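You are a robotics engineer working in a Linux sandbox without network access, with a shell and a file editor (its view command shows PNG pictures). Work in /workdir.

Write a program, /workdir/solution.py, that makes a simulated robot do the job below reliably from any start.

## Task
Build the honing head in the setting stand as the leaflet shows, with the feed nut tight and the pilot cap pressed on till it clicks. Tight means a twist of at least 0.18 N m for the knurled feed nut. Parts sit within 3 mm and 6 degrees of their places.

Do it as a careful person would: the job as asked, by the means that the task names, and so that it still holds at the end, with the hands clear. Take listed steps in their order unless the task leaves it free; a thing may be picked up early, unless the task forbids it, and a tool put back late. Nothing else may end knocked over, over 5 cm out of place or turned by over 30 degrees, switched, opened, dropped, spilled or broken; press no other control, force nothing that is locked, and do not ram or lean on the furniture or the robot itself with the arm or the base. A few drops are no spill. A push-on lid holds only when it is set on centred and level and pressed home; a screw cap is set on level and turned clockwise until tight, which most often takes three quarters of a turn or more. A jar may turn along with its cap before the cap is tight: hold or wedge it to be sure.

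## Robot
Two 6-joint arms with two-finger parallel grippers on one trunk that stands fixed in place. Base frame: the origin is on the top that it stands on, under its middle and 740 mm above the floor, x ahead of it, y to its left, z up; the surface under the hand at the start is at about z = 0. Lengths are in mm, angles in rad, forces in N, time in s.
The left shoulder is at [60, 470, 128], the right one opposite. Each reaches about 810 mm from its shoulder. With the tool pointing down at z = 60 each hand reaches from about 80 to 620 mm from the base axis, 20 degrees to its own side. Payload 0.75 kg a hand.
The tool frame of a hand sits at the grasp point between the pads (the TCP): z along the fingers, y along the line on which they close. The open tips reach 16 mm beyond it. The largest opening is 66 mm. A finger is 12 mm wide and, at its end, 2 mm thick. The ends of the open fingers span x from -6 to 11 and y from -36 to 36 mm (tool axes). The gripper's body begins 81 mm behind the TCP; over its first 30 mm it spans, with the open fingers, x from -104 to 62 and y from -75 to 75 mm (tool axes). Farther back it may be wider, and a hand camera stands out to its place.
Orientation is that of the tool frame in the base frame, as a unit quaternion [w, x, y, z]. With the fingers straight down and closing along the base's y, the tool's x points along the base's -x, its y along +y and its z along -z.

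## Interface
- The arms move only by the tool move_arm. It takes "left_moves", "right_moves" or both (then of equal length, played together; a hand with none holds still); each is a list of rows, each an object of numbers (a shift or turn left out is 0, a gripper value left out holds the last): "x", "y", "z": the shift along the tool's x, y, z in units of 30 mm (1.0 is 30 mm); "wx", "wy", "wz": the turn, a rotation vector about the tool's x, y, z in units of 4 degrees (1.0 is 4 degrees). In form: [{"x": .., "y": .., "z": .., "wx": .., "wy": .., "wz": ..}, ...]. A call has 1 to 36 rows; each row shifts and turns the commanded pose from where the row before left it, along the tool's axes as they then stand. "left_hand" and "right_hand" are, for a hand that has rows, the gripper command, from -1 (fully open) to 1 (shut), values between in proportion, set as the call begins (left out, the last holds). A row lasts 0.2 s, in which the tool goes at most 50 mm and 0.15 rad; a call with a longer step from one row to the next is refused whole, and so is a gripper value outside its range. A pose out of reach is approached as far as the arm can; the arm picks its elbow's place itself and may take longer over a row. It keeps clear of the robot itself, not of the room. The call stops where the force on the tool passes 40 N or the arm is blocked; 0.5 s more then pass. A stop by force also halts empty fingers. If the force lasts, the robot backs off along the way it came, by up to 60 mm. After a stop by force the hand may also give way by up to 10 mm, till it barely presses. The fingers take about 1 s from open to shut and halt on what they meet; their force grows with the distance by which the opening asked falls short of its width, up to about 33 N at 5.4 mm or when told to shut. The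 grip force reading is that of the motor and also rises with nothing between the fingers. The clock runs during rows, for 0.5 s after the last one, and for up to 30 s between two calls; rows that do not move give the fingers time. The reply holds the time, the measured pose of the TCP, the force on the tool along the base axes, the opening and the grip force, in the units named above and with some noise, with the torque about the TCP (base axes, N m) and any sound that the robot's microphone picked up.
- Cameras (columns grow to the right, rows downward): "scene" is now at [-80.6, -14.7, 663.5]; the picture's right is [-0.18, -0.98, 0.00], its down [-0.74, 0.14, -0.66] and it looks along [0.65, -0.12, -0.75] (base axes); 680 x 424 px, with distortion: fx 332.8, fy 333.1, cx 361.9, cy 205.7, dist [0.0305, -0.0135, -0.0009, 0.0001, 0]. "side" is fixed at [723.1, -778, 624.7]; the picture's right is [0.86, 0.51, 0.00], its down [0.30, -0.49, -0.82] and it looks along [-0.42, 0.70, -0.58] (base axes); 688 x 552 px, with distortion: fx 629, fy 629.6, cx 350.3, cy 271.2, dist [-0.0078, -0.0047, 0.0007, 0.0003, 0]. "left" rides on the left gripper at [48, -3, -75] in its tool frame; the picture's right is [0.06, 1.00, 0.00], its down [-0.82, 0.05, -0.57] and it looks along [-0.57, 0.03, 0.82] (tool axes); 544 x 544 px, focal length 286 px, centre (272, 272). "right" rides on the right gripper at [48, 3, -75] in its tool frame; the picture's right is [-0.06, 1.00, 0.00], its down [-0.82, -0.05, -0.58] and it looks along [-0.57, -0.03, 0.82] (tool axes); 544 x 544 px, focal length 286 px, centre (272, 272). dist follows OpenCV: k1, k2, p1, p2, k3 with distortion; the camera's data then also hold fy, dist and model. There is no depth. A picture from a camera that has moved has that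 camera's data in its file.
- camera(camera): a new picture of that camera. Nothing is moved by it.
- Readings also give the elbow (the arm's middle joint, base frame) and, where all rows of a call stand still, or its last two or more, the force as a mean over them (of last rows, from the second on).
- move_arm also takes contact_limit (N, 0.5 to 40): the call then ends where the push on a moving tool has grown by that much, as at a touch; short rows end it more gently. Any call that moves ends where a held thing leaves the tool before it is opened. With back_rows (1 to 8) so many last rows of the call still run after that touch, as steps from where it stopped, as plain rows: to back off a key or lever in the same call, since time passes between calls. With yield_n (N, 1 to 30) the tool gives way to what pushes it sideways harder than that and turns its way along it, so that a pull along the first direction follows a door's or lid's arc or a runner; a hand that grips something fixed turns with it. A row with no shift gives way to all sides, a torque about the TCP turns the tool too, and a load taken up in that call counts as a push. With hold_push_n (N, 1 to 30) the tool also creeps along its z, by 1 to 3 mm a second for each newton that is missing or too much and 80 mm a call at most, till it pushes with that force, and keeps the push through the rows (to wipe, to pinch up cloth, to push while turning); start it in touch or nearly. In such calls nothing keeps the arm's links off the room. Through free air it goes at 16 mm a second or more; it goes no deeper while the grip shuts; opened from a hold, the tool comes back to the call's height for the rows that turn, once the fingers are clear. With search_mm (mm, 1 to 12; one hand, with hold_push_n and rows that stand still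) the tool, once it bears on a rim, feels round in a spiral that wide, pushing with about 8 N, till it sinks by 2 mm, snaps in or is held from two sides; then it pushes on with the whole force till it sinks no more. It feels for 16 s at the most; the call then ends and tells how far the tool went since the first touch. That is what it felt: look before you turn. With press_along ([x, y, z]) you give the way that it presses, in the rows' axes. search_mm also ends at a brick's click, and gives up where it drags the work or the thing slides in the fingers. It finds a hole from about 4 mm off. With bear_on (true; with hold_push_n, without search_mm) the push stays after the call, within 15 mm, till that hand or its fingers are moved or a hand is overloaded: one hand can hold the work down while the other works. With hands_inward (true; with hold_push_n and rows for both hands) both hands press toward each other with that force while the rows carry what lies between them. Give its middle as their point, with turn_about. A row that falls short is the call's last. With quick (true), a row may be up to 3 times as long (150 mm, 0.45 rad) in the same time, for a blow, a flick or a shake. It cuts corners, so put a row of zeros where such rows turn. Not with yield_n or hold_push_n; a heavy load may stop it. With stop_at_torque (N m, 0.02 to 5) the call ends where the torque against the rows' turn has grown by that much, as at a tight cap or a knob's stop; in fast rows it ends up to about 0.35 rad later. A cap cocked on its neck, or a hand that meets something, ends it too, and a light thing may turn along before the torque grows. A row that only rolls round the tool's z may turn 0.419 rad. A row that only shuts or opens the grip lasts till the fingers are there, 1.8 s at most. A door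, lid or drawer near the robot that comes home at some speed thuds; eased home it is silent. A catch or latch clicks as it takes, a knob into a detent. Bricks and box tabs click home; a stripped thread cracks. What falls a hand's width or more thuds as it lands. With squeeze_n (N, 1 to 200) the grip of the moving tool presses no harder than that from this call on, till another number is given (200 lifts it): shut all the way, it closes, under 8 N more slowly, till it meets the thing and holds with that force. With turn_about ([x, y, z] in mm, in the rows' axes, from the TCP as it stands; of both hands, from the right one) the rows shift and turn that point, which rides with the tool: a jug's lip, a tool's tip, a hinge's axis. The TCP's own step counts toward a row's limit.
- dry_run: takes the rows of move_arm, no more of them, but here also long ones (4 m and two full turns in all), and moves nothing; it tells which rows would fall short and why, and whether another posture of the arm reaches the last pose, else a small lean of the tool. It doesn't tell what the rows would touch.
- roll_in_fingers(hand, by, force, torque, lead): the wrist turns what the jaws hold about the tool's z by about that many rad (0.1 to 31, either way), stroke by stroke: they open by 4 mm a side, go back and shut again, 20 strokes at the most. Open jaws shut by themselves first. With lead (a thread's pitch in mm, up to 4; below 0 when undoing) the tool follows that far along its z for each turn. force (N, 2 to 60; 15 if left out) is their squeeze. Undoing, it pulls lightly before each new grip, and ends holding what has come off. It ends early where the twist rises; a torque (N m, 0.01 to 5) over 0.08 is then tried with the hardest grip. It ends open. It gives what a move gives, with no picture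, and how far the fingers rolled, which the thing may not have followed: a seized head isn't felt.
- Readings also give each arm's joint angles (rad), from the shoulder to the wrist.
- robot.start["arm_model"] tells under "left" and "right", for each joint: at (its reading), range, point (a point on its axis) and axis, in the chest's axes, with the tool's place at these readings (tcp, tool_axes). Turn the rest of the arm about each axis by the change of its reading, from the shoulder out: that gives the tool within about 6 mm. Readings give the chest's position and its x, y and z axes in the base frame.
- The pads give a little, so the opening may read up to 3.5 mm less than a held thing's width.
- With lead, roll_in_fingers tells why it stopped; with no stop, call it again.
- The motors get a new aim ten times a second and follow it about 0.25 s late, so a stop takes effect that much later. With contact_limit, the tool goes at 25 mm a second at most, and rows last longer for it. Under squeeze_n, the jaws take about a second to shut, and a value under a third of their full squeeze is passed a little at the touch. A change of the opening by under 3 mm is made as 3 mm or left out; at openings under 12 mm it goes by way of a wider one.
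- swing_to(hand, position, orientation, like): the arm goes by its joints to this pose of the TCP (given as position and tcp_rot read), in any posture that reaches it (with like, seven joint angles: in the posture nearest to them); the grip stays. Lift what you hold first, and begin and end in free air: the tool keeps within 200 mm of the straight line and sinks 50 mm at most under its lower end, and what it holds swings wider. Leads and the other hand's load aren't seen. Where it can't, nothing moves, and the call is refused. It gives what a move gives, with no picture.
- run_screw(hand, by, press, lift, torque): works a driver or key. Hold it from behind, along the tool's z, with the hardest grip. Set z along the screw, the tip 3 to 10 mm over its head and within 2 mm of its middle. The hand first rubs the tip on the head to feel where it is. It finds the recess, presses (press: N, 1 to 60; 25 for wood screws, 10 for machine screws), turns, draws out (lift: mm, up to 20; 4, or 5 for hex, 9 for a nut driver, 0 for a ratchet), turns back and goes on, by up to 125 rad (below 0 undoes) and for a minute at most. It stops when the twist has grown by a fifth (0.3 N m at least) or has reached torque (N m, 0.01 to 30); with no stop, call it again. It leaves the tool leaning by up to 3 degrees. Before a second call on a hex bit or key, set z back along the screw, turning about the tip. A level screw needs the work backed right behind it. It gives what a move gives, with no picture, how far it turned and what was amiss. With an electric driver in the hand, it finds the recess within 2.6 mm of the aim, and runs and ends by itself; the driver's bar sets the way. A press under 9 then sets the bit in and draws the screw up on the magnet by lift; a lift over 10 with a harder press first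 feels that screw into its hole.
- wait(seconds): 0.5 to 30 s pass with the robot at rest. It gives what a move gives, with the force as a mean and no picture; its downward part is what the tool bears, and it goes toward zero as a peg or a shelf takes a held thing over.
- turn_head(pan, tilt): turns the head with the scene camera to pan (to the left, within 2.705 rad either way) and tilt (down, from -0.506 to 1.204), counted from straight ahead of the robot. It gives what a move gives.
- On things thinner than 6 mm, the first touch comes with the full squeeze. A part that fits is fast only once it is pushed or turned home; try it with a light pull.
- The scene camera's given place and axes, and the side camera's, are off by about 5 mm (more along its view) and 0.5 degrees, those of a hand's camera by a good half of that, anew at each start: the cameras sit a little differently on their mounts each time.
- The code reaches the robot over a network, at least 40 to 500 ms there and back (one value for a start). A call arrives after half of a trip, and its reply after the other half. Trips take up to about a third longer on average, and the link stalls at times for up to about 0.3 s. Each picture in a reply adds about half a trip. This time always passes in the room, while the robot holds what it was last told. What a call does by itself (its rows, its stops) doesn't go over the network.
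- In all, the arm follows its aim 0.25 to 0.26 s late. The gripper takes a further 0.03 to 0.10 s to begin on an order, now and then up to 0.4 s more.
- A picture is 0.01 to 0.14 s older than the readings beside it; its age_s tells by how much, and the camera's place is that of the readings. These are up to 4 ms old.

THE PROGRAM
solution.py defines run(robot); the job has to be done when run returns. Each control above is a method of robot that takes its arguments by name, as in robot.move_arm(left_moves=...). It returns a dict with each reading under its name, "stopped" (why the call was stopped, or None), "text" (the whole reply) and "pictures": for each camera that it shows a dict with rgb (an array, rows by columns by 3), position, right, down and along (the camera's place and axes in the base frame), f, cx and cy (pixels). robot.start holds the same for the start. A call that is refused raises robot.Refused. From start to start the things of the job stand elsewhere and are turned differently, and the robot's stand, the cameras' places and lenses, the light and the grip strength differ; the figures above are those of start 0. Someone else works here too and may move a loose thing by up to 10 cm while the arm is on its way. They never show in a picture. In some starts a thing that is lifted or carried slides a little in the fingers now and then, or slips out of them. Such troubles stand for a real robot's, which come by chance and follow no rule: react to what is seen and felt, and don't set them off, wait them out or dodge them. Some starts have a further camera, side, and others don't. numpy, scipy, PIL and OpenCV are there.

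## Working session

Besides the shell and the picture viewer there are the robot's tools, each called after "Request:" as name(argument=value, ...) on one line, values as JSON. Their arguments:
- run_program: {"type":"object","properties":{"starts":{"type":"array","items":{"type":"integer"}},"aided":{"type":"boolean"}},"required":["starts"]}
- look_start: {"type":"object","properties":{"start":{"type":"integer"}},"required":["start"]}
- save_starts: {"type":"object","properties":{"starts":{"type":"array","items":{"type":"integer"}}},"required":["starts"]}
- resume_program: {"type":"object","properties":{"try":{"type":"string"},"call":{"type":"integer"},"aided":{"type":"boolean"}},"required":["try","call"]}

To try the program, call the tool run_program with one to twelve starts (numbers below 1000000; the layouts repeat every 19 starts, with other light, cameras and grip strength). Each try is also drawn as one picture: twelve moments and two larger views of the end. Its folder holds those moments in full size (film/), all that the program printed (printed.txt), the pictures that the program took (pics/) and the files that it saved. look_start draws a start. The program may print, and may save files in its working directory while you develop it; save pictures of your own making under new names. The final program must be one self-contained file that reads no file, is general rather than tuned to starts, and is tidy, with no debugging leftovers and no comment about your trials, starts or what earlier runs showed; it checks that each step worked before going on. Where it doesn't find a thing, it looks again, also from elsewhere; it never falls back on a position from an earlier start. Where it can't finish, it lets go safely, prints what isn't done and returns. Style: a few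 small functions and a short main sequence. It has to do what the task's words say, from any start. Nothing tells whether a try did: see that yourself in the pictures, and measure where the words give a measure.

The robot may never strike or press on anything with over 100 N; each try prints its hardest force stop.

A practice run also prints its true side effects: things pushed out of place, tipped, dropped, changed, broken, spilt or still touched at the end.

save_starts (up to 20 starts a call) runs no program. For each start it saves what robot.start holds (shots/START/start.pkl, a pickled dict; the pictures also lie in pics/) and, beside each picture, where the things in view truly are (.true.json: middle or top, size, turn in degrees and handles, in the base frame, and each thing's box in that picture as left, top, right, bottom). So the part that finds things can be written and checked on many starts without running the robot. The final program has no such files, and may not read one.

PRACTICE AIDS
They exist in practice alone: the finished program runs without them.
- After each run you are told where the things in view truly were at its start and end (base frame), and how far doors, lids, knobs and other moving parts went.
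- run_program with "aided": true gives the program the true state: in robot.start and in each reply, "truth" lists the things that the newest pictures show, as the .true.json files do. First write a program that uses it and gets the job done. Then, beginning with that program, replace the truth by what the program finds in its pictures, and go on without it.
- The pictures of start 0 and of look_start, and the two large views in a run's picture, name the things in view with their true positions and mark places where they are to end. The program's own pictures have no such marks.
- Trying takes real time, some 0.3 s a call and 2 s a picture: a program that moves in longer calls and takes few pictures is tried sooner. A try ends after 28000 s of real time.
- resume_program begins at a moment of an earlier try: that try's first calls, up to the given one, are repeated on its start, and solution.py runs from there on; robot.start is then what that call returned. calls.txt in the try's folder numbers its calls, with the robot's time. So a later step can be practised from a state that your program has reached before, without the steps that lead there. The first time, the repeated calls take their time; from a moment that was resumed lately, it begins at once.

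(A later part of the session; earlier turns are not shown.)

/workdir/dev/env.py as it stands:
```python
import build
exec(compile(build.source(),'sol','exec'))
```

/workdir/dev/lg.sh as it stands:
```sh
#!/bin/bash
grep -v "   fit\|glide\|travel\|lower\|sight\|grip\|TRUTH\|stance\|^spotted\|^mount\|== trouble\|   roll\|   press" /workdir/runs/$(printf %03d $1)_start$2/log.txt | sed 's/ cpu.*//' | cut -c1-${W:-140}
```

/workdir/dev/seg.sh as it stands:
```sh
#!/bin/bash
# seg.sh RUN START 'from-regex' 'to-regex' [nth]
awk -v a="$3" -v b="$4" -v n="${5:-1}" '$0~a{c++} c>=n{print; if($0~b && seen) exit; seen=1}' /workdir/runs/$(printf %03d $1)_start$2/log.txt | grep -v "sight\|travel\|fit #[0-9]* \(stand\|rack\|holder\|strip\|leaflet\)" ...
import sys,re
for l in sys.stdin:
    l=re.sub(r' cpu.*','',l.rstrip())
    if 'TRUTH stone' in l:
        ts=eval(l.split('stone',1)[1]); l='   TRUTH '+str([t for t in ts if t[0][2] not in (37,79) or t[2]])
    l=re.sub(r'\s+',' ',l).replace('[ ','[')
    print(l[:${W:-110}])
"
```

```bash
cd /workdir/dev; W=260 ./lg.sh 31 150 | sed -n '/setting in the cup/,$p' | head -70
```

```text
== setting in the cup | call 455 t 615.90
measured cap 0.86 [ 300.51 -354.93    8.99] [-0. -0.  1.] None
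measured washer 0.91 [ 249.25 -397.38   21.01] [-0. -0.  1.] None
measured spring 0.93 [ 196.02 -407.68    8.99] [-0.  0.  1.] None
grasp spring right 2.86 [-0.18  0.1  -0.98] 16 to body
   confirm 0.65 0.80
   >> 467 move_arm right hand out of reach, approached as far as the arm can: row 1 (row 1: the arm would meet the robot's body; short by 5.0 mm and 0.0 rad)
== TROUBLE the right arm did not get where it was sent | call 468 t 643.70
measured spring 0.94 [ 196.07 -407.43    8.99] [-0. -0.  1.] None
grasp spring right 3.45 [-0.05 -0.2  -0.98] 16 to body
   confirm 0.71 0.79
   >> 483 move_arm right hand out of reach, approached as far as the arm can: row 1 (row 1: the arm would meet the robot's body; short by 6.0 mm and 0.0 rad)
== TROUBLE the right arm did not get where it was sent | call 484 t 679.50
measured spring 0.96 [ 195.79 -407.36    8.99] [-0. -0.  1.] None
grasp spring right 2.78 [-0.18  0.1  -0.98] 16 to body
   confirm 0.63 0.82
   >> 499 move_arm right hand out of reach, approached as far as the arm can: row 1 (row 1: the arm would meet the robot's body; short by 3.0 mm and 0.0 rad)
== TROUBLE the right arm did not get where it was sent | call 500 t 709.10
measured spring 0.94 [ 196.   -406.94    8.99] [-0. -0.  1.] None
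grasp spring right 2.57 [-0.18  0.1  -0.98] 16 to body
   confirm 0.63 0.75
   >> 515 move_arm right hand out of reach, approached as far as the arm can: row 1 (row 1: the arm would meet the robot's body; short by 3.0 mm and 0.0 rad)
== TROUBLE the right arm did not get where it was sent | call 516 t 741.40
measured spring 0.94 [ 196.25 -407.37    8.99] [-0. -0.  1.] None
grasp spring right 3.07 [-0.05 -0.2  -0.98] 16 to body
   confirm 0.71 0.79
   >> 531 move_arm right hand out of reach, approached as far as the arm can: row 1 (row 1: the arm would meet the robot's body; short by 5.0 mm and 0.0 rad)
== TROUBLE the right arm did not get where it was sent | call 532 t 776.70
measured spring 0.94 [ 196.21 -407.48    8.99] [-0. -0.  1.] None
grasp spring right 3.41 [-0.05 -0.2  -0.98] 16 to body
   confirm 0.69 0.79
   >> 546 move_arm right hand out of reach, approached as far as the arm can: row 1 (row 1: the arm would meet the robot's body; short by 6.0 mm and 0.0 rad)
== TROUBLE the right arm did not get where it was sent | call 547 t 805.60
measured spring 0.93 [ 196.09 -407.28    8.99] [-0.  0.  1.] None
grasp spring right 2.69 [-0.18  0.1  -0.98] 16 to body
   confirm 0.64 0.79
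   >> 562 move_arm right hand out of reach, approached as far as the arm can: row 1 (row 1: the arm would meet the robot's body; short by 6.0 mm and 0.017 rad)
== TROUBLE the right arm did not get where it was sent | call 563 t 838.10
measured spring 0.96 [ 195.99 -407.27    9.  ] [-0.  0.  1.] None
grasp spring right 3.18 [-0.18  0.1  -0.98] 16 to body
   confirm 0.65 0.80
   >> 576 move_arm right hand out of reach, approached as far as the arm can: row 2 (row 2: the arm would meet the robot's body; short by 4.0 mm and 0.0 rad)
== TROUBLE the right arm did not get where it was sent | call 577 t 866.90
measured spring 0.95 [ 195.82 -407.24    9.  ] [-0. -0.  1.] None
grasp spring right 2.77 [ 0.   -0.21 -0.98] 16 to body
   confirm 0.69 0.81
   >> 590 move_arm right hand out of reach, approached as far as the arm can: row 2 (row 2: the arm would meet the robot's body; short by 5.0 mm and 0.0 rad)
== TROUBLE the right arm did not get where it was sent | call 591 t 892.50
measured spring 0.96 [ 195.55 -406.67    8.99] [-0. -0.  1.] None
grasp spring right 3.45 [-0.25  0.07 -0.97] 16 to body
   confirm 0.81 0.72
== spring picked | call 610 t 925.90
measured spring 0.70 [167.9  -97.32 128.77] [0. 0. 1.] stand
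== setting in the spring | call 631 t 953.00
measured washer 0.90 [ 249.05 -396.78   21.02] [-0. -0.  1.] None
grasp washer right 1.46 [ 0.  0. -1.] 24.60 to body
   confirm 0.68 0.85
== washer picked | call 650 t 984.90
measured washer 0.83 [167.78 -97.24 140.8 ] [0. 0. 1.] stand
== setting in the washer | call 667 t 1006.10
measured nut 0.76 [  35.27 -143.94    6.98] [0. 0. 1.] None
grasp nut right 1.41 [-0. -0. -1.] 32 to body
   confirm 0.56 0.56
== nut picked | call 684 t 1034.00
measured nut 0.88 [167.9  -97.17 157.12] [0. 0. 1.] stand
== setting in the nut | call 701 t 1054.40
   >> 764 move_arm stopped in row 5 (right hand): the torque grew by the amount asked; the commanded pose is now the measured one
   >> 775 move_arm stopped in row 5 (right hand): the torque grew by the amount asked; the commanded pose is now the measured one
tight True 128.17
== tightening the nut | call 780 t 1185.40
```

```bash
cd /workdir/dev; W=200 ./seg.sh 31 148 '^grasp spring' 'TROUBLE' 1; echo; W=200 ./seg.sh 31 148 '^grasp spring' 'TROUBLE' 3; echo;  W=200 ./seg.sh 31 150 '^grasp spring' 'TROUBLE' 1; echo; W=200 ./seg.sh 31 150 '^grasp spring' 'picked' 10; grep -c hindrance ../runs/031_start*/log.txt
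```

```text
grasp spring right 1.83 [0. 0. -1.] 16 to body
 grip 30 30.20 0.20
 fit #67 spring 0.51 127 [0.42 -0.27 -0.87] [0.01 -0.03 0.01]
 confirm 0.51 0.68
 TRUTH spring [([178.0, -363.0, 9.0], 124.0, 0)]
 glide [-0.14 0.45 0.57] [0.2, 0.1, 0.8]
 >> 277 move_arm right hand out of reach, approached as far as the arm can: row 2 (row 2: the arm would meet the robot's body; short by 6.0 mm and 0.0 rad)
== TROUBLE the right arm did not get where it was sent | call 278 t 546.90

grasp spring right 1.73 [0. 0. -1.] 16 to body
 grip 30 30.20 0.00
 fit #75 spring 0.63 128 [-0.87 1.08 -0.61] [0.05 -0.01 -0. ]
 confirm 0.63 0.72
 TRUTH spring [([178.0, -363.0, 9.0], 124.0, 0)]
 glide [-0.41 0.32 2.41] [1.5, -0.5, 1.9]
 >> 309 move_arm right hand out of reach, approached as far as the arm can: row 1 (row 1: the arm would meet the robot's body; short by 6.0 mm and 0.0 rad)
== TROUBLE the right arm did not get where it was sent | call 310 t 604.90

grasp spring right 2.86 [-0.18 0.1 -0.98] 16 to body
 grip 30 30.10 0.10
 fit #72 spring 0.65 132 [-0.62 0.95 -0.18] [0.02 0.04 -0.01]
 confirm 0.65 0.80
 TRUTH spring [([197.0, -410.0, 9.0], -23.0, 0)]
 glide [1.2 -1.58 1.8 ] [1.3, -1.7, 2.8]
 >> 467 move_arm right hand out of reach, approached as far as the arm can: row 1 (row 1: the arm would meet the robot's body; short by 5.0 mm and 0.0 rad)
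== TROUBLE the right arm did not get where it was sent | call 468 t 643.70

grasp spring right 3.45 [-0.25 0.07 -0.97] 16 to body
 grip 30 30.10 0.00
 fit #108 spring 0.81 82 [0.5 -0.12 -0.07] [-0. -0.01 0. ]
 confirm 0.81 0.72
 TRUTH spring [([197.0, -410.0, 9.0], -23.0, 0)]
 glide [-0.13 -0.57 0.48] [1.7, -0.6, 2.9]
 glide [-0.01 0. 0.33] [0.8, -0.8, 2.4]
 glide [0.11 0.62 -0.51] [1.7, -0.7, 3.2]
 grip 0 14.90 33.10
 fit #109 spring 0.58 108 [0.51 -0.04 -0.04] [-0.04 0.12 0.01]
 fit #109 spring 0.56 108 [0.65 -0.11 -1.08] [0.25 1.04 0. ]
== spring picked | call 610 t 925.90
../runs/031_start117/log.txt:0
../runs/031_start134/log.txt:8
../runs/031_start135/log.txt:0
../runs/031_start136/log.txt:28
../runs/031_start137/log.txt:158
../runs/031_start138/log.txt:0
../runs/031_start146/log.txt:0
../runs/031_start147/log.txt:0
../runs/031_start148/log.txt:0
../runs/031_start149/log.txt:0
../runs/031_start150/log.txt:140
../runs/031_start151/log.txt:0
```

```bash
cd /workdir/dev; cat x8.py w4.py; cat rp.py; grep -h "would meet\|out of reach" ../runs/02[57]_start*/log.txt | cut -c1-200 | head -30
```

```text
def run(robot):
    robot = Spy(robot); cell = Cell(robot); out = []
    arm = cell.arms[1]
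    cell.arms[0].swing(PARKED)
    home = np.array([1.5, 0.1, 1.6, 0, 1.4, 0.0]); arm.swing(home)
    for az in range(0, 360, 15):
        for tilt in (0, 12, 25, 40, 55, -15, -30, -45):
            g = Grasp((0, 0, 45), az, tilt, 5, 16.8, 0)
            tool = shift(49, -351, 0) @ g.tool
            j = arm.joints_for(tool, -0.03)
            if j is None: continue
            far = arm.joints_for(shift(0, 60, 20) @ tool, -0.3)
            if far is None: continue
            chain = [forward('right', x) for x in np.linspace(arm.aim, far, 9)] + [shift(0, d, 0) @ tool for d in (24, 16, 8, 4, 0, -4, -8, -16)]
            text = robot.r.dry_run(**arm.moves([untwist(inv(a) @ b) for a, b in zip(chain, chain[1:])]))['text']
            out.append((az, tilt, tool, j, text))
    pickle.dump(out, open('dry.pkl', 'wb'))
from u6 import *
import re
D=pickle.load(open('../runs/029_start118/dry.pkl','rb'))
cell=truth_cell(4); arm=cell.arms[1]; cone=cell.things['cone']
ds=dict(zip(range(9,17),(24,16,8,4,0,-4,-8,-16)))
for az,tilt,tool,j,t in D:
    rows=[int(x) for x in re.findall(r'\d+',t.split('(')[0])]
    ok=[d for r,d in ds.items() if r not in rows]
    if ok and min(ok)<=8: print(az,tilt,tool[:3,2],j,'min ok',min(ok),'gap %.1f'%cell.gap(arm,j,31,[cone]),t[t.find('(')+8:][:30] if rows else '')
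print(len(D))
from logs import *
import env,os,re
from q10 import offline_cell
def cell_at(run,pat,idx=0):
    f=sorted(glob.glob(folder(run)+'/cp_*%s.pkl'%pat))
    if len(f)<=idx or not f: return None
    class R: pass
    cell=restore(R(),f[idx]); cell.call=int(re.search(r'cp_(\d+)',f[idx])[1])
    for t in cell.things.values():
        if t.pose[2,3]==5000: t.pose=NOWHERE
    return cell
def pics_by_call(L):
    n=0; out=[]
    for x in L:
        if x[0]=='call': n=x[1]
        if x[0]=='pic': out.append((n,x[1],x[2]))
    return out
def hand_view(L,i,cell):
    v=view_of(L,i); F=[x for x in L if x[0]=='fit' and x[1]==i]
    if F: v.pose=F[-1][10]
    v.doubt=spread(.7,.7,.7,.2,.2,.2); v.blockers=[Thing('fingers',v.tool,fingers_shape(round(v.opening,1)))] if v.tool is not None else []
    v.balance(cell.table,cell.others()); return v
   >> 205 move_arm right hand out of reach, approached as far as the arm can: row 2 (row 2: the arm would meet the robot's body; short by 5.0 mm and 0.0 rad)
   >> 220 move_arm right hand out of reach, approached as far as the arm can: row 1 (row 1: the arm would meet the robot's body; short by 12.0 mm and 0.017 rad)
   >> 236 move_arm right hand out of reach, approached as far as the arm can: row 1 (row 1: the arm would meet the robot's body; short by 3.0 mm and 0.0 rad)
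   >> 252 move_arm right hand out of reach, approached as far as the arm can: row 2 (row 2: the arm would meet the robot's body; short by 5.0 mm and 0.0 rad)
   >> 228 move_arm right hand out of reach, approached as far as the arm can: row 2 (row 2: the arm would meet the robot's body; short by 7.0 mm and 0.0 rad)
   >> 245 move_arm right hand out of reach, approached as far as the arm can: row 2 (row 2: the arm would meet the robot's body; short by 3.0 mm and 0.0 rad)
```

```bash
cd /workdir/dev; grep -n "hindrance\|^grasp spring\|TROUBLE\|travel" ../runs/031_start150/log.txt | sed -n '/hindrance/,$p' | head -50 | cut -c1-200; grep "travel" ../runs/031_start148/log.txt | tail -8
```

```text
840:   hindrance [-0.21  0.37 -0.91] [81.44 -6.06 49.37] left hand would fall short: row 9, 10, 11, 12, 13, 14, 15, 16, 17, 18, 19, 20, 21, 22, 23, 24, 25 
842:   hindrance [-0.21  0.37 -0.91] [81.44 -6.06 49.37] every row is in reach
843:   hindrance [-0.37  0.21 -0.91] [81.99 -5.51 49.37] left hand would fall short: row 9, 10, 11, 12, 13, 14, 15, 16, 17, 18, 19, 20, 21, 22, 23, 24, 25 
844:   hindrance [-0.37  0.21 -0.91] [81.99 -5.51 49.37] every row is in reach
845:   hindrance [-0.41  0.11 -0.91] [82.14 -5.14 49.37] left hand would fall short: row 10, 11, 14, 18, 22 
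846:   hindrance [-0.41  0.11 -0.91] [82.14 -5.14 49.37] every row is in reach
847:   hindrance [-0.42 -0.   -0.91] [82.19 -4.75 49.37] every row is in reach
848:   hindrance [-0.42 -0.   -0.91] [82.19 -4.75 49.37] every row is in reach
849:   hindrance [-0.41 -0.11 -0.91] [82.14 -4.36 49.37] every row is in reach
850:   hindrance [-0.41 -0.11 -0.91] [82.14 -4.36 49.37] every row is in reach
851:   hindrance [-0.37 -0.21 -0.91] [81.99 -4.   49.37] every row is in reach
852:   hindrance [-0.37 -0.21 -0.91] [81.99 -4.   49.37] every row is in reach
853:   hindrance [-0.3  -0.3  -0.91] [81.75 -3.69 49.37] every row is in reach
854:   hindrance [-0.3  -0.3  -0.91] [81.75 -3.69 49.37] every row is in reach
855:   hindrance [-0.21 -0.37 -0.91] [81.44 -3.45 49.37] every row is in reach
856:   hindrance [-0.26 -0.   -0.97] [86.17 -4.75 47.93] every row is in reach
857:   hindrance [-0.26 -0.   -0.97] [86.17 -4.75 47.93] every row is in reach
858:   hindrance [-0.25 -0.07 -0.97] [85.98 -3.33 47.93] every row is in reach
859:   hindrance [-0.25 -0.07 -0.97] [85.98 -3.33 47.93] every row is in reach
860:   hindrance [-0.22 -0.13 -0.97] [85.43 -2.01 47.92] every row is in reach
861:   hindrance [-0.22 -0.13 -0.97] [85.43 -2.01 47.92] every row is in reach
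862:   hindrance [-0.18 -0.18 -0.97] [84.56 -0.87 47.92] every row is in reach
863:   hindrance [-0.18 -0.18 -0.97] [84.56 -0.87 47.92] every row is in reach
864:   hindrance [-0.62 -0.17 -0.77] [84.67 -3.68 48.63] every row is in reach
865:   hindrance [-0.62 -0.17 -0.77] [84.67 -3.68 48.63] every row is in reach
866:   hindrance [-0.56 -0.32 -0.77] [84.26 -2.69 48.63] every row is in reach
867:   hindrance [-0.56 -0.32 -0.77] [84.26 -2.69 48.63] every row is in reach
868:   hindrance [-0.45 -0.45 -0.77] [83.6  -1.83 48.63] every row is in reach
869:   hindrance [-0.32 -0.56 -0.77] [82.75 -1.18 48.63] every row is in reach
870:   hindrance [-0.25  0.07 -0.97] [85.98 -6.17 47.93] every row is in reach
871:   hindrance [-0.25  0.07 -0.97] [85.98 -6.17 47.93] every row is in reach
872:   hindrance [-0.11  0.41 -0.91] [81.18 -6.62 56.28] every row is in reach
873:   hindrance [-0.37  0.21 -0.91] [82.35 -5.72 56.28] left hand would fall short: row 9, 10, 11, 12, 13, 14, 15, 16, 17, 18, 19, 20, 21, 22, 23, 24, 25 
874:   hindrance [-0.37  0.21 -0.91] [82.35 -5.72 56.28] every row is in reach
875:   hindrance [-0.41  0.11 -0.91] [82.55 -5.25 56.28] left hand would fall short: row 10, 11, 14, 18 
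876:   hindrance [-0.41  0.11 -0.91] [82.55 -5.25 56.28] every row is in reach
877:   hindrance [-0.42 -0.   -0.91] [82.61 -4.75 56.28] every row is in reach
878:   hindrance [-0.42 -0.   -0.91] [82.61 -4.75 56.28] every row is in reach
879:   hindrance [-0.41 -0.11 -0.91] [82.55 -4.25 56.28] every row is in reach
880:   hindrance [-0.41 -0.11 -0.91] [82.55 -4.25 56.28] every row is in reach
881:   hindrance [-0.37 -0.21 -0.91] [82.35 -3.79 56.28] every row is in reach
882:   hindrance [-0.37 -0.21 -0.91] [82.35 -3.79 56.28] every row is in reach
883:   hindrance [-0.3  -0.3  -0.91] [82.05 -3.39 56.28] every row is in reach
884:   hindrance [-0.3  -0.3  -0.91] [82.05 -3.39 56.28] every row is in reach
885:   hindrance [-0.48 -0.13 -0.87] [88.02 -2.79 46.2 ] every row is in reach
886:   hindrance [-0.48 -0.13 -0.87] [88.02 -2.79 46.2 ] every row is in reach
887:   hindrance [-0.43 -0.25 -0.87] [87.26 -0.95 46.2 ] every row is in reach
888:   hindrance [-0.43 -0.25 -0.87] [87.26 -0.95 46.2 ] every row is in reach
889:   hindrance [-0.35 -0.35 -0.87] [86.05  0.62 46.2 ] every row is in reach
890:   hindrance [-0.35 -0.35 -0.87] [86.05  0.62 46.2 ] every row is in reach
   travel right 11 [ 0.86 -0.25  2.17 -0.08  1.57 -0.13]
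   travel right 10 [ 0.68 -0.65  2.41 -0.02  1.39 -1.38]
   travel right 20 [ 0.73 -0.51  2.62 -0.02  1.04  1.03]
   travel right 8 [ 0.15 -0.45  1.7   0.    1.75  0.15]
   travel right 11 [ 0.85 -0.24  2.3  -0.08  1.44 -0.13]
   travel right 4 [ 0.72 -0.69  2.42 -0.02  1.41 -0.29]
   travel right 6 [ 0.75 -0.51  2.62 -0.02  1.04 -0.78]
   travel right 14 [ 0.15 -0.45  1.7   0.    1.75  0.15]
```

```bash
cd /workdir/dev; cat logs.py | head -60; ls ../runs/031_start148 | head -40; cat u6.py
```

```text
from env import *
import glob,sys
def folder(run):
    a,b=run.split('_'); return f'/workdir/runs/{int(a):03d}_start{b}'
def load(run):
    out=[]
    with open(folder(run)+'/fits.pkl','rb') as f:
        while True:
            try: out.append(pickle.load(f))
            except EOFError: return out
def view_of(L,i):
    e=[x for x in L if x[0]=='pic' and x[1]==i][0]; pic=dict(e[3]); pic['rgb']=cv2.imdecode(e[4],1); v=View(pic); v.pose=e[5]; v.id=i; v.joints=e[6]; v.tool=e[7]; v.opening=e[8]; v.cam=e[2]; v.pic=pic
    return v
def sheet(ims,cols=None,out='/workdir/pics/m1.png'):
    H=max(i.shape[0] for i in ims);W=max(i.shape[1] for i in ims); cols=cols or min(len(ims),max(1,1700//W))
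    ims=[cv2.copyMakeBorder(i,0,H-i.shape[0],0,W-i.shape[1],0) for i in ims]
    while len(ims)%cols: ims.append(ims[0]*0)
    cv2.imwrite(out,np.vstack([np.hstack(ims[i:i+cols]) for i in range(0,len(ims),cols)]))
def overlay(v,things,others=(),size=420,box=None,gamma=0.7,label='',dots=True):
    us=[v.project(v.visible(t,[o for o in list(things)+list(others) if o is not t])[0],t.pose) for t in things]
    if box is None:
        u=np.vstack([v.project(t.shape.corners,t.pose) for t in things]) if things else np.array([[0,0],v.size])
        lo=np.clip(u.min(0)-12,0,v.size-20).astype(int); hi=np.clip(u.max(0)+12,lo+20,v.size).astype(int)
    else: lo,hi=np.array(box[:2]),np.array(box[2:])
    sc=size/(hi-lo).max()
    im=(255*(np.clip(v.image[lo[1]:hi[1],lo[0]:hi[0],::-1],0,255)/255)**gamma).astype(np.uint8)
    im=cv2.resize(im,None,fx=sc,fy=sc,interpolation=cv2.INTER_CUBIC if sc>1 else cv2.INTER_AREA)
    for uu,col in zip(us*dots,[(0,255,0),(0,0,255),(255,0,255),(255,255,0)]*9):
        for p in (uu-lo+0.5)*sc-0.5: cv2.circle(im,(int(p[0]*16),int(p[1]*16)),10,col,-1,cv2.LINE_AA,4)
    cv2.putText(im,label,(3,14),0,0.5,(0,255,255),1,cv2.LINE_AA); return im
def thing_of(p,v): return Thing(p[0],p[1],fingers_shape(round(v.opening,1)) if p[0]=='fingers' else None)
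if __name__=='__main__':
    # logs.py RUN size item... ; item = 12 (whole picture), 12:stone (fit crop), 12:stone- (no dots), 12@x0,y0,x1,y1
    L=load(sys.argv[1]); size=int(sys.argv[2]); ims=[]
    for a in sys.argv[3:]:
        box=None
        if '@' in a: a,box=a.split('@'); box=list(map(int,box.split(',')))
        dots=not a.endswith('-'); a=a.rstrip('-'); i,_,kind=a.partition(':'); v=view_of(L,int(i))
        F=[x for x in L if x[0]=='fit' and x[1]==int(i) and x[2][0]==kind]
        if F:
            f=F[-1]; v.pose=f[10]
            if v.tool is not None and kind!='fingers': v.blockers=[Thing('fingers',v.tool,fingers_shape(round(v.opening,1)))]
            ims.append(overlay(v,[thing_of((kind,f[6]),v)],[thing_of(o,v) for o in f[4]],size,box,label='%s %.2f'%(a,f[8]),dots=dots))
        else: ims.append(overlay(v,[],size=size,box=box,label=a,gamma=0.8))
    sheet(ims)
calls.txt
cp_025_things.pkl
cp_059_body.pkl
cp_092_stone.pkl
cp_125_stone.pkl
cp_156_stone.pkl
cp_188_stone.pkl
cp_228_cone.pkl
cp_265_cup.pkl
cp_278_trouble.pkl
cp_294_trouble.pkl
cp_310_trouble.pkl
cp_326_trouble.pkl
cp_342_trouble.pkl
cp_358_trouble.pkl
cp_372_trouble.pkl
cp_387_trouble.pkl
cp_402_trouble.pkl
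cp_417_trouble.pkl
cp_419_go.pkl
cp_420_withdrawing.pkl
film
film.png
fits.pkl
log.txt
pics
printed.txt
solution.py
from q10 import *
import env
def truth_cell(n):
    cell=offline_cell(n); tr=all_truth(n); T=cell.things
    for a in cell.arms: a.mount=frame((47.6,-3*SIDES[a.side],-75.5))@np.array([[0.06,-0.82,-0.57,0],[1,0.05,0.03,0],[0,-0.57,0.82,0],[0,0,0,1]]); a.joints=a.goal=PARKED
    rack=np.mean([t['centre'] for t in tr if 'stone' in t['name']],0)*[1,1,0]
    for k,d in (('rack',(0,0)),('stand',(30,-240)),('holder',(120,-50)),('strip',(110,-480))): T[k]=Thing(k,shift(*rack[:2]+d)); T[k].exact=True
    lf=[t for t in tr if 'leaflet' in t['name']]
    T['leaflet']=Thing('leaflet',true_pose(lf[0],'leaflet') if lf else shift(rack[0]+330,-100))
    for y in POCKETS: s=T['stone %d'%y]=Thing('stone',T['rack'].pose@shift(0,y,6)@spin(np.pi)); s.base=T['rack']
    for k in LOOSE:
        t=[t for t in tr if k in t['name']][0]; c=np.array(t['centre'])
        T[k]=Thing(k,shift(*c[:2])@resting(k,t['yaw'],0,0,c[2]))
        if n==14 and k=='body': T[k].pose=shift(*c[:2])@resting(k,float(os.environ.get('YAW',0)),90,float(os.environ.get('ROLL',20)),21)
        if k=='washer' and n in (5,12,13,16): T[k].pose=shift(*c[:2])@resting(k,0,25,0,c[2])
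    return cell
import os,sys
if __name__=='__main__':
  for n in map(int,sys.argv[1:]):
    cell=truth_cell(n); T=cell.things; cell.floor=160; t0=time.process_time()
    s='L%d views '%n+' '.join('%s%d'%(k[:3],len(cell.viewpoints(a,T[k].middle,(200,240,290)))) for a,ks in zip(cell.arms,(('stand','rack','holder'),('stand','strip'))) for k in ks)
    s+=' body %s |'%[len(cell.viewpoints(a,T['body'].middle,95+58+np.array([0,40,90]))) for a in cell.arms]; cell.floor=0
    for kind in ['body']+['stone']*4+['cone','cup','spring','washer','nut','cap']:
        for _ in range(4):
            parts=[t for t in cell.others() if t.kind==kind and t.base is not T['stand']]; parts=[p for p in parts if not p.base] or parts
            nv=sum(len(cell.viewpoints(a,parts[0].middle,95+0.75*parts[0].shape.middle[2]+np.array([0,40,90]))) for a in cell.arms)
            try: part,job=next_move(cell,parts,job_for(cell,parts[0]))
            except Failed as e: s+=' %s FAILED'%kind; break
            c,arm,g=best_grasp(cell,part,job); c2,seat=best_seat(cell,arm,part,g.tool,g.width,job)
            s+=' %s:%s%.1f%s%s'%(kind[:3],arm.side[0],c,'' if job.anchor.kind in('body','stand') else '>'+job.anchor.kind[:2],'' if nv>8 else '(v%d)'%nv)
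            part.pose=job.anchor.pose@seat; part.base=None if job.anchor.kind=='robot' else (job.anchor.base or job.anchor)
            if part.base is T['stand']: break
    print(s,'cpu %.0f'%(time.process_time()-t0),flush=True)
```

```bash
cd /workdir/dev; W=200 ./lg.sh 31 117 | sed -n '/setting in the cone/,$p' | head -60
```

```text
== setting in the cone | call 339 t 615.20
measured cup 0.94 [309.53 -58.8    8.07] [-0.  0.  1.] None
grasp cup right 1.59 [ 0. -0. -1.] 45 to body
   confirm 0.77 0.92
== cup picked | call 358 t 652.90
   >> 359 move_arm heard: thud | stopped in row 22 (right hand): the held thing left the tool; the commanded pose is now the measured one
== TROUBLE stopped in row 22 (right hand): the held thing left the tool; the commanded pose is now the measured one | call 359 t 659.00
measured cup 0.87 [ 282.38 -313.96    8.06] [ 0. -0.  1.] None
grasp cup right 1.48 [-0.  0. -1.] 45 to body
   confirm 0.70 0.80
== cup picked | call 380 t 686.90
== BLOCKED | call 390 t 700.10
== BLOCKED | call 400 t 708.80
== BLOCKED | call 410 t 717.10
   SLIPPED [-0.65  0.51  1.55  0.46  2.08  0.  ] 0.48 0.58
== BLOCKED | call 420 t 725.00
== BLOCKED | call 430 t 733.40
== BLOCKED | call 440 t 742.00
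== BLOCKED | call 450 t 750.40
== TROUBLE it does not go in | call 452 t 752.00
== TROUBLE there is no place to set it down | call 455 t 755.70
== TROUBLE there is no place to set it down | call 457 t 759.20
== TROUBLE there is no place to set it down | call 458 t 761.60
== TROUBLE there is no place to set it down | call 459 t 764.00
== TROUBLE there is no place to set it down | call 460 t 766.30
== TROUBLE there is no place to set it down | call 461 t 768.70
== TROUBLE there is no place to set it down | call 462 t 771.00
== TROUBLE there is no place to set it down | call 463 t 773.30
== TROUBLE there is no place to set it down | call 464 t 775.60
== TROUBLE there is no place to set it down | call 465 t 777.90
== TROUBLE there is no place to set it down | call 466 t 780.20
== TROUBLE there is no place to set it down | call 467 t 782.50
== TROUBLE there is no place to set it down | call 468 t 784.80
== TROUBLE there is no place to set it down | call 469 t 787.10
== TROUBLE there is no place to set it down | call 470 t 789.40
== TROUBLE there is no place to set it down | call 471 t 791.70
== TROUBLE there is no place to set it down | call 472 t 793.90
== TROUBLE there is no place to set it down | call 473 t 796.30
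== withdrawing | call 474 t 800.50
```

```bash
cd /workdir/dev; W=170 ./seg.sh 31 117 '^grasp cup' 'no place' 1 | head -150
```

```text
grasp cup right 1.59 [0. -0. -1.] 45 to body
 grip 59 59.50 0.10
 fit #83 cup 0.77 257 [-0.13 0.04 0.95] [-0. -0.01 -0. ]
 confirm 0.77 0.92
 TRUTH cup [([309.0, -52.0, 8.0], 174.0, 0)]
 glide [0. 0.01 0.95] [1.1, 0.6, 2.5]
 glide [-0.5 -0.21 -0.33] [1.4, 0.6, 2.4]
 glide [-0.6 -0.44 -0.09] [0.1, 0.1, 3.4]
 grip 0 44.20 33.10
 fit #84 cup 0.74 248 [-0.46 -0.11 -0.08] [-0.17 0.15 0.01]
 fit #84 cup 0.73 249 [-0.47 -0.12 -0.06] [-0.23 0.17 0.01]
== cup picked | call 358 t 652.90
 TRUTH cup [([308.0, -54.0, 58.0], 174.0, 0)]
 >> 359 move_arm heard: thud | stopped in row 22 (right hand): the held thing left the tool; the commanded pose is now the measured one
== TROUBLE stopped in row 22 (right hand): the held thing left the tool; the commanded pose is now the measured one | call 359 t 659.00
== trouble | call 359 t 659.00
 grip 46.80 46.80 0.10
 grip 0 0.00 25.50
 grip 10.00 10.00 0.00
spotted cup 1.66 [283.46 -313.38 8. ]
 TRUTH cup [([285.0, -308.0, 8.0], -57.0, 180)]
 fit #86 cup 0.68 243 [-0.39 0.06 0.33] [0. -0. -0.]
 fit #87 cup 0.62 250 [0.17 0.2 0.64] [0.07 -0.03 -0. ]
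 stance cup free 0.00 0.87 [0.68 0.62 0.64 0.78] [282.38 -313.96 8.06] [0. -0. 1.] 0
measured cup 0.87 [282.38 -313.96 8.06] [0. -0. 1.] None
 TRUTH cup [([285.0, -308.0, 8.0], -57.0, 180)]
grasp cup right 1.48 [-0. 0. -1.] 45 to body
 grip 59 58.70 0.10
 fit #88 cup 0.70 256 [-0.04 0.16 0.52] [0.01 0.02 -0. ]
 confirm 0.70 0.80
 TRUTH cup [([285.0, -308.0, 8.0], -57.0, 180)]
 glide [0.17 0.22 0.82] [0.7, -0.3, 1.0]
 glide [-0.46 -0.34 0.05] [0.9, 0.0, 2.3]
 glide [-0.39 0.24 -0.12] [0.2, 0.6, 2.0]
 grip 0 44.20 33.20
 fit #89 cup 0.64 249 [0.02 0.31 0.14] [-0.02 0.29 0. ]
 fit #89 cup 0.64 250 [0. 0.32 0.17] [0. 0.37 0. ]
== cup picked | call 380 t 686.90
 TRUTH cup [([283.0, -308.0, 59.0], -56.0, 180)]
 fit #90 cup 0.64 251 [0.05 0.31 0.13] [-0.01 0.25 0. ]
 fit #90 cup 0.64 249 [0.02 0.32 0.17] [0.01 0.34 0. ]
 glide [-0.09 0.5 1.14] [0.8, 0.2, 1.7]
 fit #91 cup 0.60 229 [0.04 0.32 0.16] [-0. 0.24 0. ]
 fit #91 cup 0.59 227 [0. 0.33 0.21] [0.02 0.35 0. ]
 glide [-0.61 0.36 -0.62] [0.5, -0.4, 1.9]
 glide [-0.49 0.33 -1.13] [1.3, 0.1, 0.8]
 TRUTH cup [([270.0, -150.0, 124.0], 3.0, 180)]
 glide [-0.18 -0.03 0.15] [0.7, -0.5, 1.5]
 lower 15.00 15.15 [-0.18 -0.03] [0.7, -0.5, 1.5]
 glide [-0. -0.32 0.77] [0.4, -0.5, 4.1]
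 lower 11.00 11.77 [-0. -0.32] [0.4, -0.5, 4.1]
 glide [0.33 0.61 4.62] [0.7, -0.3, 11.2]
 lower 7.00 11.62 [0.33 0.61] [0.7, -0.3, 11.2]
 glide [0.69 1.13 8.14] [-1.0, -4.1, 18.3]
 lower 3.00 11.14 [0.69 1.13] [-1.0, -4.1, 18.3]
== BLOCKED | call 390 t 700.10
 TRUTH cup [([271.0, -149.0, 118.0], 3.0, 180)]
 fit #93 cup 0.58 233 [-0.15 0.36 0.57] [0.17 0.83 0. ]
 fit #93 cup 0.59 234 [-0.29 0.4 0.74] [0.29 1.26 0. ]
 glide [0.77 0.88 0.07] [4.1, 6.3, -0.4]
 fit #94 cup 0.56 230 [-0.09 0.33 0.5 ] [0.09 0.71 0. ]
 fit #94 cup 0.58 233 [-0.24 0.39 0.69] [0.22 1.15 0. ]
 glide [-0.11 0.05 -2.01] [-1.0, -0.6, 1.4]
 TRUTH cup [([270.0, -150.0, 124.0], 3.0, 180)]
 glide [-0.11 0.75 -0.47] [-0.2, 0.9, 1.7]
 lower 15.00 14.53 [-0.11 0.75] [-0.2, 0.9, 1.7]
 glide [0.01 0.01 0.66] [0.9, 0.9, 4.3]
 lower 11.00 11.66 [0.01 0.01] [0.9, 0.9, 4.3]
 glide [0.6 0.83 4.53] [0.2, 0.3, 11.9]
 lower 7.00 11.53 [0.6 0.83] [0.2, 0.3, 11.9]
 glide [0.82 1.11 8.17] [-1.4, -2.5, 17.4]
 lower 3.00 11.17 [0.82 1.11] [-1.4, -2.5, 17.4]
== BLOCKED | call 400 t 708.80
 TRUTH cup [([270.0, -149.0, 118.0], 3.0, 180)]
 fit #96 cup 0.53 234 [-0.15 0.35 0.75] [0.16 1.07 0. ]
 fit #96 cup 0.58 233 [-0.49 0.45 1.14] [0.36 1.96 0. ]
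 glide [0.29 0.91 -0.07] [-0.5, 1.3, 1.3]
 fit #97 cup 0.56 232 [-0.18 0.37 0.77] [0.15 1.11 0. ]
 fit #97 cup 0.59 232 [-0.41 0.44 1.05] [0.31 1.77 0. ]
 glide [0.13 -0.03 -0.08] [-0.1, 0.4, 1.0]
 TRUTH cup [([271.0, -150.0, 125.0], 4.0, 180)]
 glide [-0.27 -0.22 -0.59] [-0.9, 1.2, 0.9]
 lower 15.00 14.41 [-0.27 -0.22] [-0.9, 1.2, 0.9]
 glide [0.36 0.24 0.49] [0.0, 1.1, 8.5]
 lower 11.00 11.49 [0.36 0.24] [0.0, 1.1, 8.5]
 glide [0.29 0.27 4.35] [-1.9, -0.5, 13.6]
 lower 7.00 11.35 [0.29 0.27] [-1.9, -0.5, 13.6]
 glide [0.69 0.78 8.03] [-2.3, -3.5, 18.2]
 lower 3.00 11.03 [0.69 0.78] [-2.3, -3.5, 18.2]
== BLOCKED | call 410 t 717.10
 TRUTH cup [([272.0, -149.0, 118.0], 4.0, 180)]
 fit #99 cup 0.51 234 [-0.21 0.39 1.02] [0.19 0.98 0. ]
 fit #99 cup 0.59 234 [-0.63 0.5 1.52] [0.4 2.03 0. ]
 glide [1.56 -0.29 -1.2 ] [1.4, 1.1, 1.4]
 fit #100 cup 0.48 230 [-0.03 0.31 0.82] [0.16 0.6 0. ]
 fit #100 cup 0.58 232 [-0.65 0.51 1.55] [0.46 2.08 0. ]
 SLIPPED [-0.65 0.51 1.55 0.46 2.08 0. ] 0.48 0.58
 glide [0.1 0.53 0.9 ] [4.0, 5.3, 0.0]
 TRUTH cup [([269.0, -150.0, 126.0], 4.0, 180)]
 glide [-0.45 -0.25 -0.48] [1.8, -0.1, 0.6]
 lower 15.00 14.52 [-0.45 -0.25] [1.8, -0.1, 0.6]
 glide [0.18 0.4 0.8 ] [-0.1, -0.2, 5.2]
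 lower 11.00 11.80 [0.18 0.4 ] [-0.1, -0.2, 5.2]
 glide [0.28 0.63 4.6 ] [-0.2, -0.5, 12.3]
 lower 7.00 11.60 [0.28 0.63] [-0.2, -0.5, 12.3]
 glide [0.47 1.27 8.14] [-0.7, -3.3, 19.0]
 lower 3.00 11.14 [0.47 1.27] [-0.7, -3.3, 19.0]
== BLOCKED | call 420 t 725.00
 TRUTH cup [([269.0, -149.0, 118.0], 4.0, 180)]
 fit #102 cup 0.59 240 [-0.17 0.05 0.56] [0.01 0.73 0. ]
 fit #102 cup 0.61 238 [-0.29 0.1 0.71] [0.11 1.05 0. ]
 glide [-0.62 1.53 -0.13] [1.1, 4.6, 1.2]
 fit #103 cup 0.57 239 [-0.16 0.05 0.56] [0.01 0.72 0. ]
 fit #103 cup 0.58 238 [-0.3 0.1 0.73] [0.11 1.07 0. ]
 glide [-0.4 0.15 -1.46] [-0.2, 1.1, 1.3]
 TRUTH cup [([270.0, -149.0, 124.0], 5.0, 180)]
 glide [-0.42 -0.05 -1.06] [-0.7, 0.1, 1.6]
 lower 15.00 13.94 [-0.42 -0.05] [-0.7, 0.1, 1.6]
 glide [0.73 0.24 0.92] [1.0, -0.1, 5.2]
 lower 11.00 11.92 [0.73 0.24] [1.0, -0.1, 5.2]
 glide [0.77 0.39 4.78] [0.0, -0.7, 12.5]
 lower 7.00 11.78 [0.77 0.39] [0.0, -0.7, 12.5]
 glide [1.26 0.78 8.04] [-1.3, -2.6, 19.6]
 lower 3.00 11.04 [1.26 0.78] [-1.3, -2.6, 19.6]
== BLOCKED | call 430 t 733.40
 TRUTH cup [([271.0, -148.0, 118.0], 4.0, 180)]
 fit #105 cup 0.49 242 [-0.27 0.04 1.29] [-0.04 0.82 0. ]
 fit #105 cup 0.58 246 [-0.65 0.19 1.77] [0.23 1.66 0. ]
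 glide [0.27 1.66 -0.35] [2.9, 5.1, 0.0]
 fit #106 cup 0.49 241 [-0.2 -0.03 1.18] [-0.04 0.65 0. ]
 fit #106 cup 0.58 244 [-0.66 0.19 1.77] [0.23 1.64 0. ]
 glide [0.1 0.15 -0.96] [0.5, 1.1, 1.0]
 TRUTH cup [([270.0, -151.0, 125.0], 4.0, 179)]
 glide [0.61 0.47 -0.56] [-0.3, 1.9, 1.0]
 lower 15.00 14.44 [0.61 0.47] [-0.3, 1.9, 1.0]
 glide [0.16 -0.08 0.43] [0.6, 1.2, 4.3]
 lower 11.00 11.43 [0.16 -0.08] [0.6, 1.2, 4.3]
 glide [0.26 0.11 4.08] [0.1, 0.2, 11.8]
 lower 7.00 11.08 [0.26 0.11] [0.1, 0.2, 11.8]
 glide [0.61 0.67 7.91] [-2.4, -1.6, 18.2]
 lower 3.00 10.91 [0.61 0.67] [-2.4, -1.6, 18.2]
== BLOCKED | call 440 t 742.00
 TRUTH cup [([270.0, -151.0, 118.0], 5.0, 180)]
 fit #108 cup 0.52 241 [-0.42 0.11 1.58] [-0.05 0.84 0. ]
 fit #108 cup 0.59 242 [-0.74 0.22 2. ] [0.17 1.57 0. ]
 glide [0.92 -0.08 -0.65] [0.0, 0.3, 1.2]
 fit #109 cup 0.47 239 [-0.28 0.04 1.41] [-0.08 0.59 0. ]
 fit #109 cup 0.58 240 [-0.72 0.22 1.97] [0.16 1.53 0. ]
 glide [0.45 0.01 -0.03] [0.5, 0.1, 1.4]
 TRUTH cup [([270.0, -150.0, 125.0], 5.0, 179)]
```

```bash
cd /workdir/dev; export OMP_NUM_THREADS=1; python3 logs.py 31_117 420 86:cup 86:cup- 87:cup- 88:cup- 82:cup- 83:cup- 89:cup- 84:cup-; grep -h "TRUTH \(nut\|washer\|spring\|cap\|cone\|cup\|body\)" ../runs/0{25,27,31}_start*/log.txt | awk '{k=$2; t=$NF; gsub(/[^0-9]/,"",t); if (t>60) print k, (t>150?"upside":"lying")}' | sort | uniq -c; grep -c "left the tool" ../runs/0{25,27,31}_start*/log.txt | grep -v ":0"
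```

```text
     12 body upside
../runs/025_start129/log.txt:1
../runs/027_start115/log.txt:4
../runs/027_start118/log.txt:2
../runs/031_start117/log.txt:4
../runs/031_start149/log.txt:4
```

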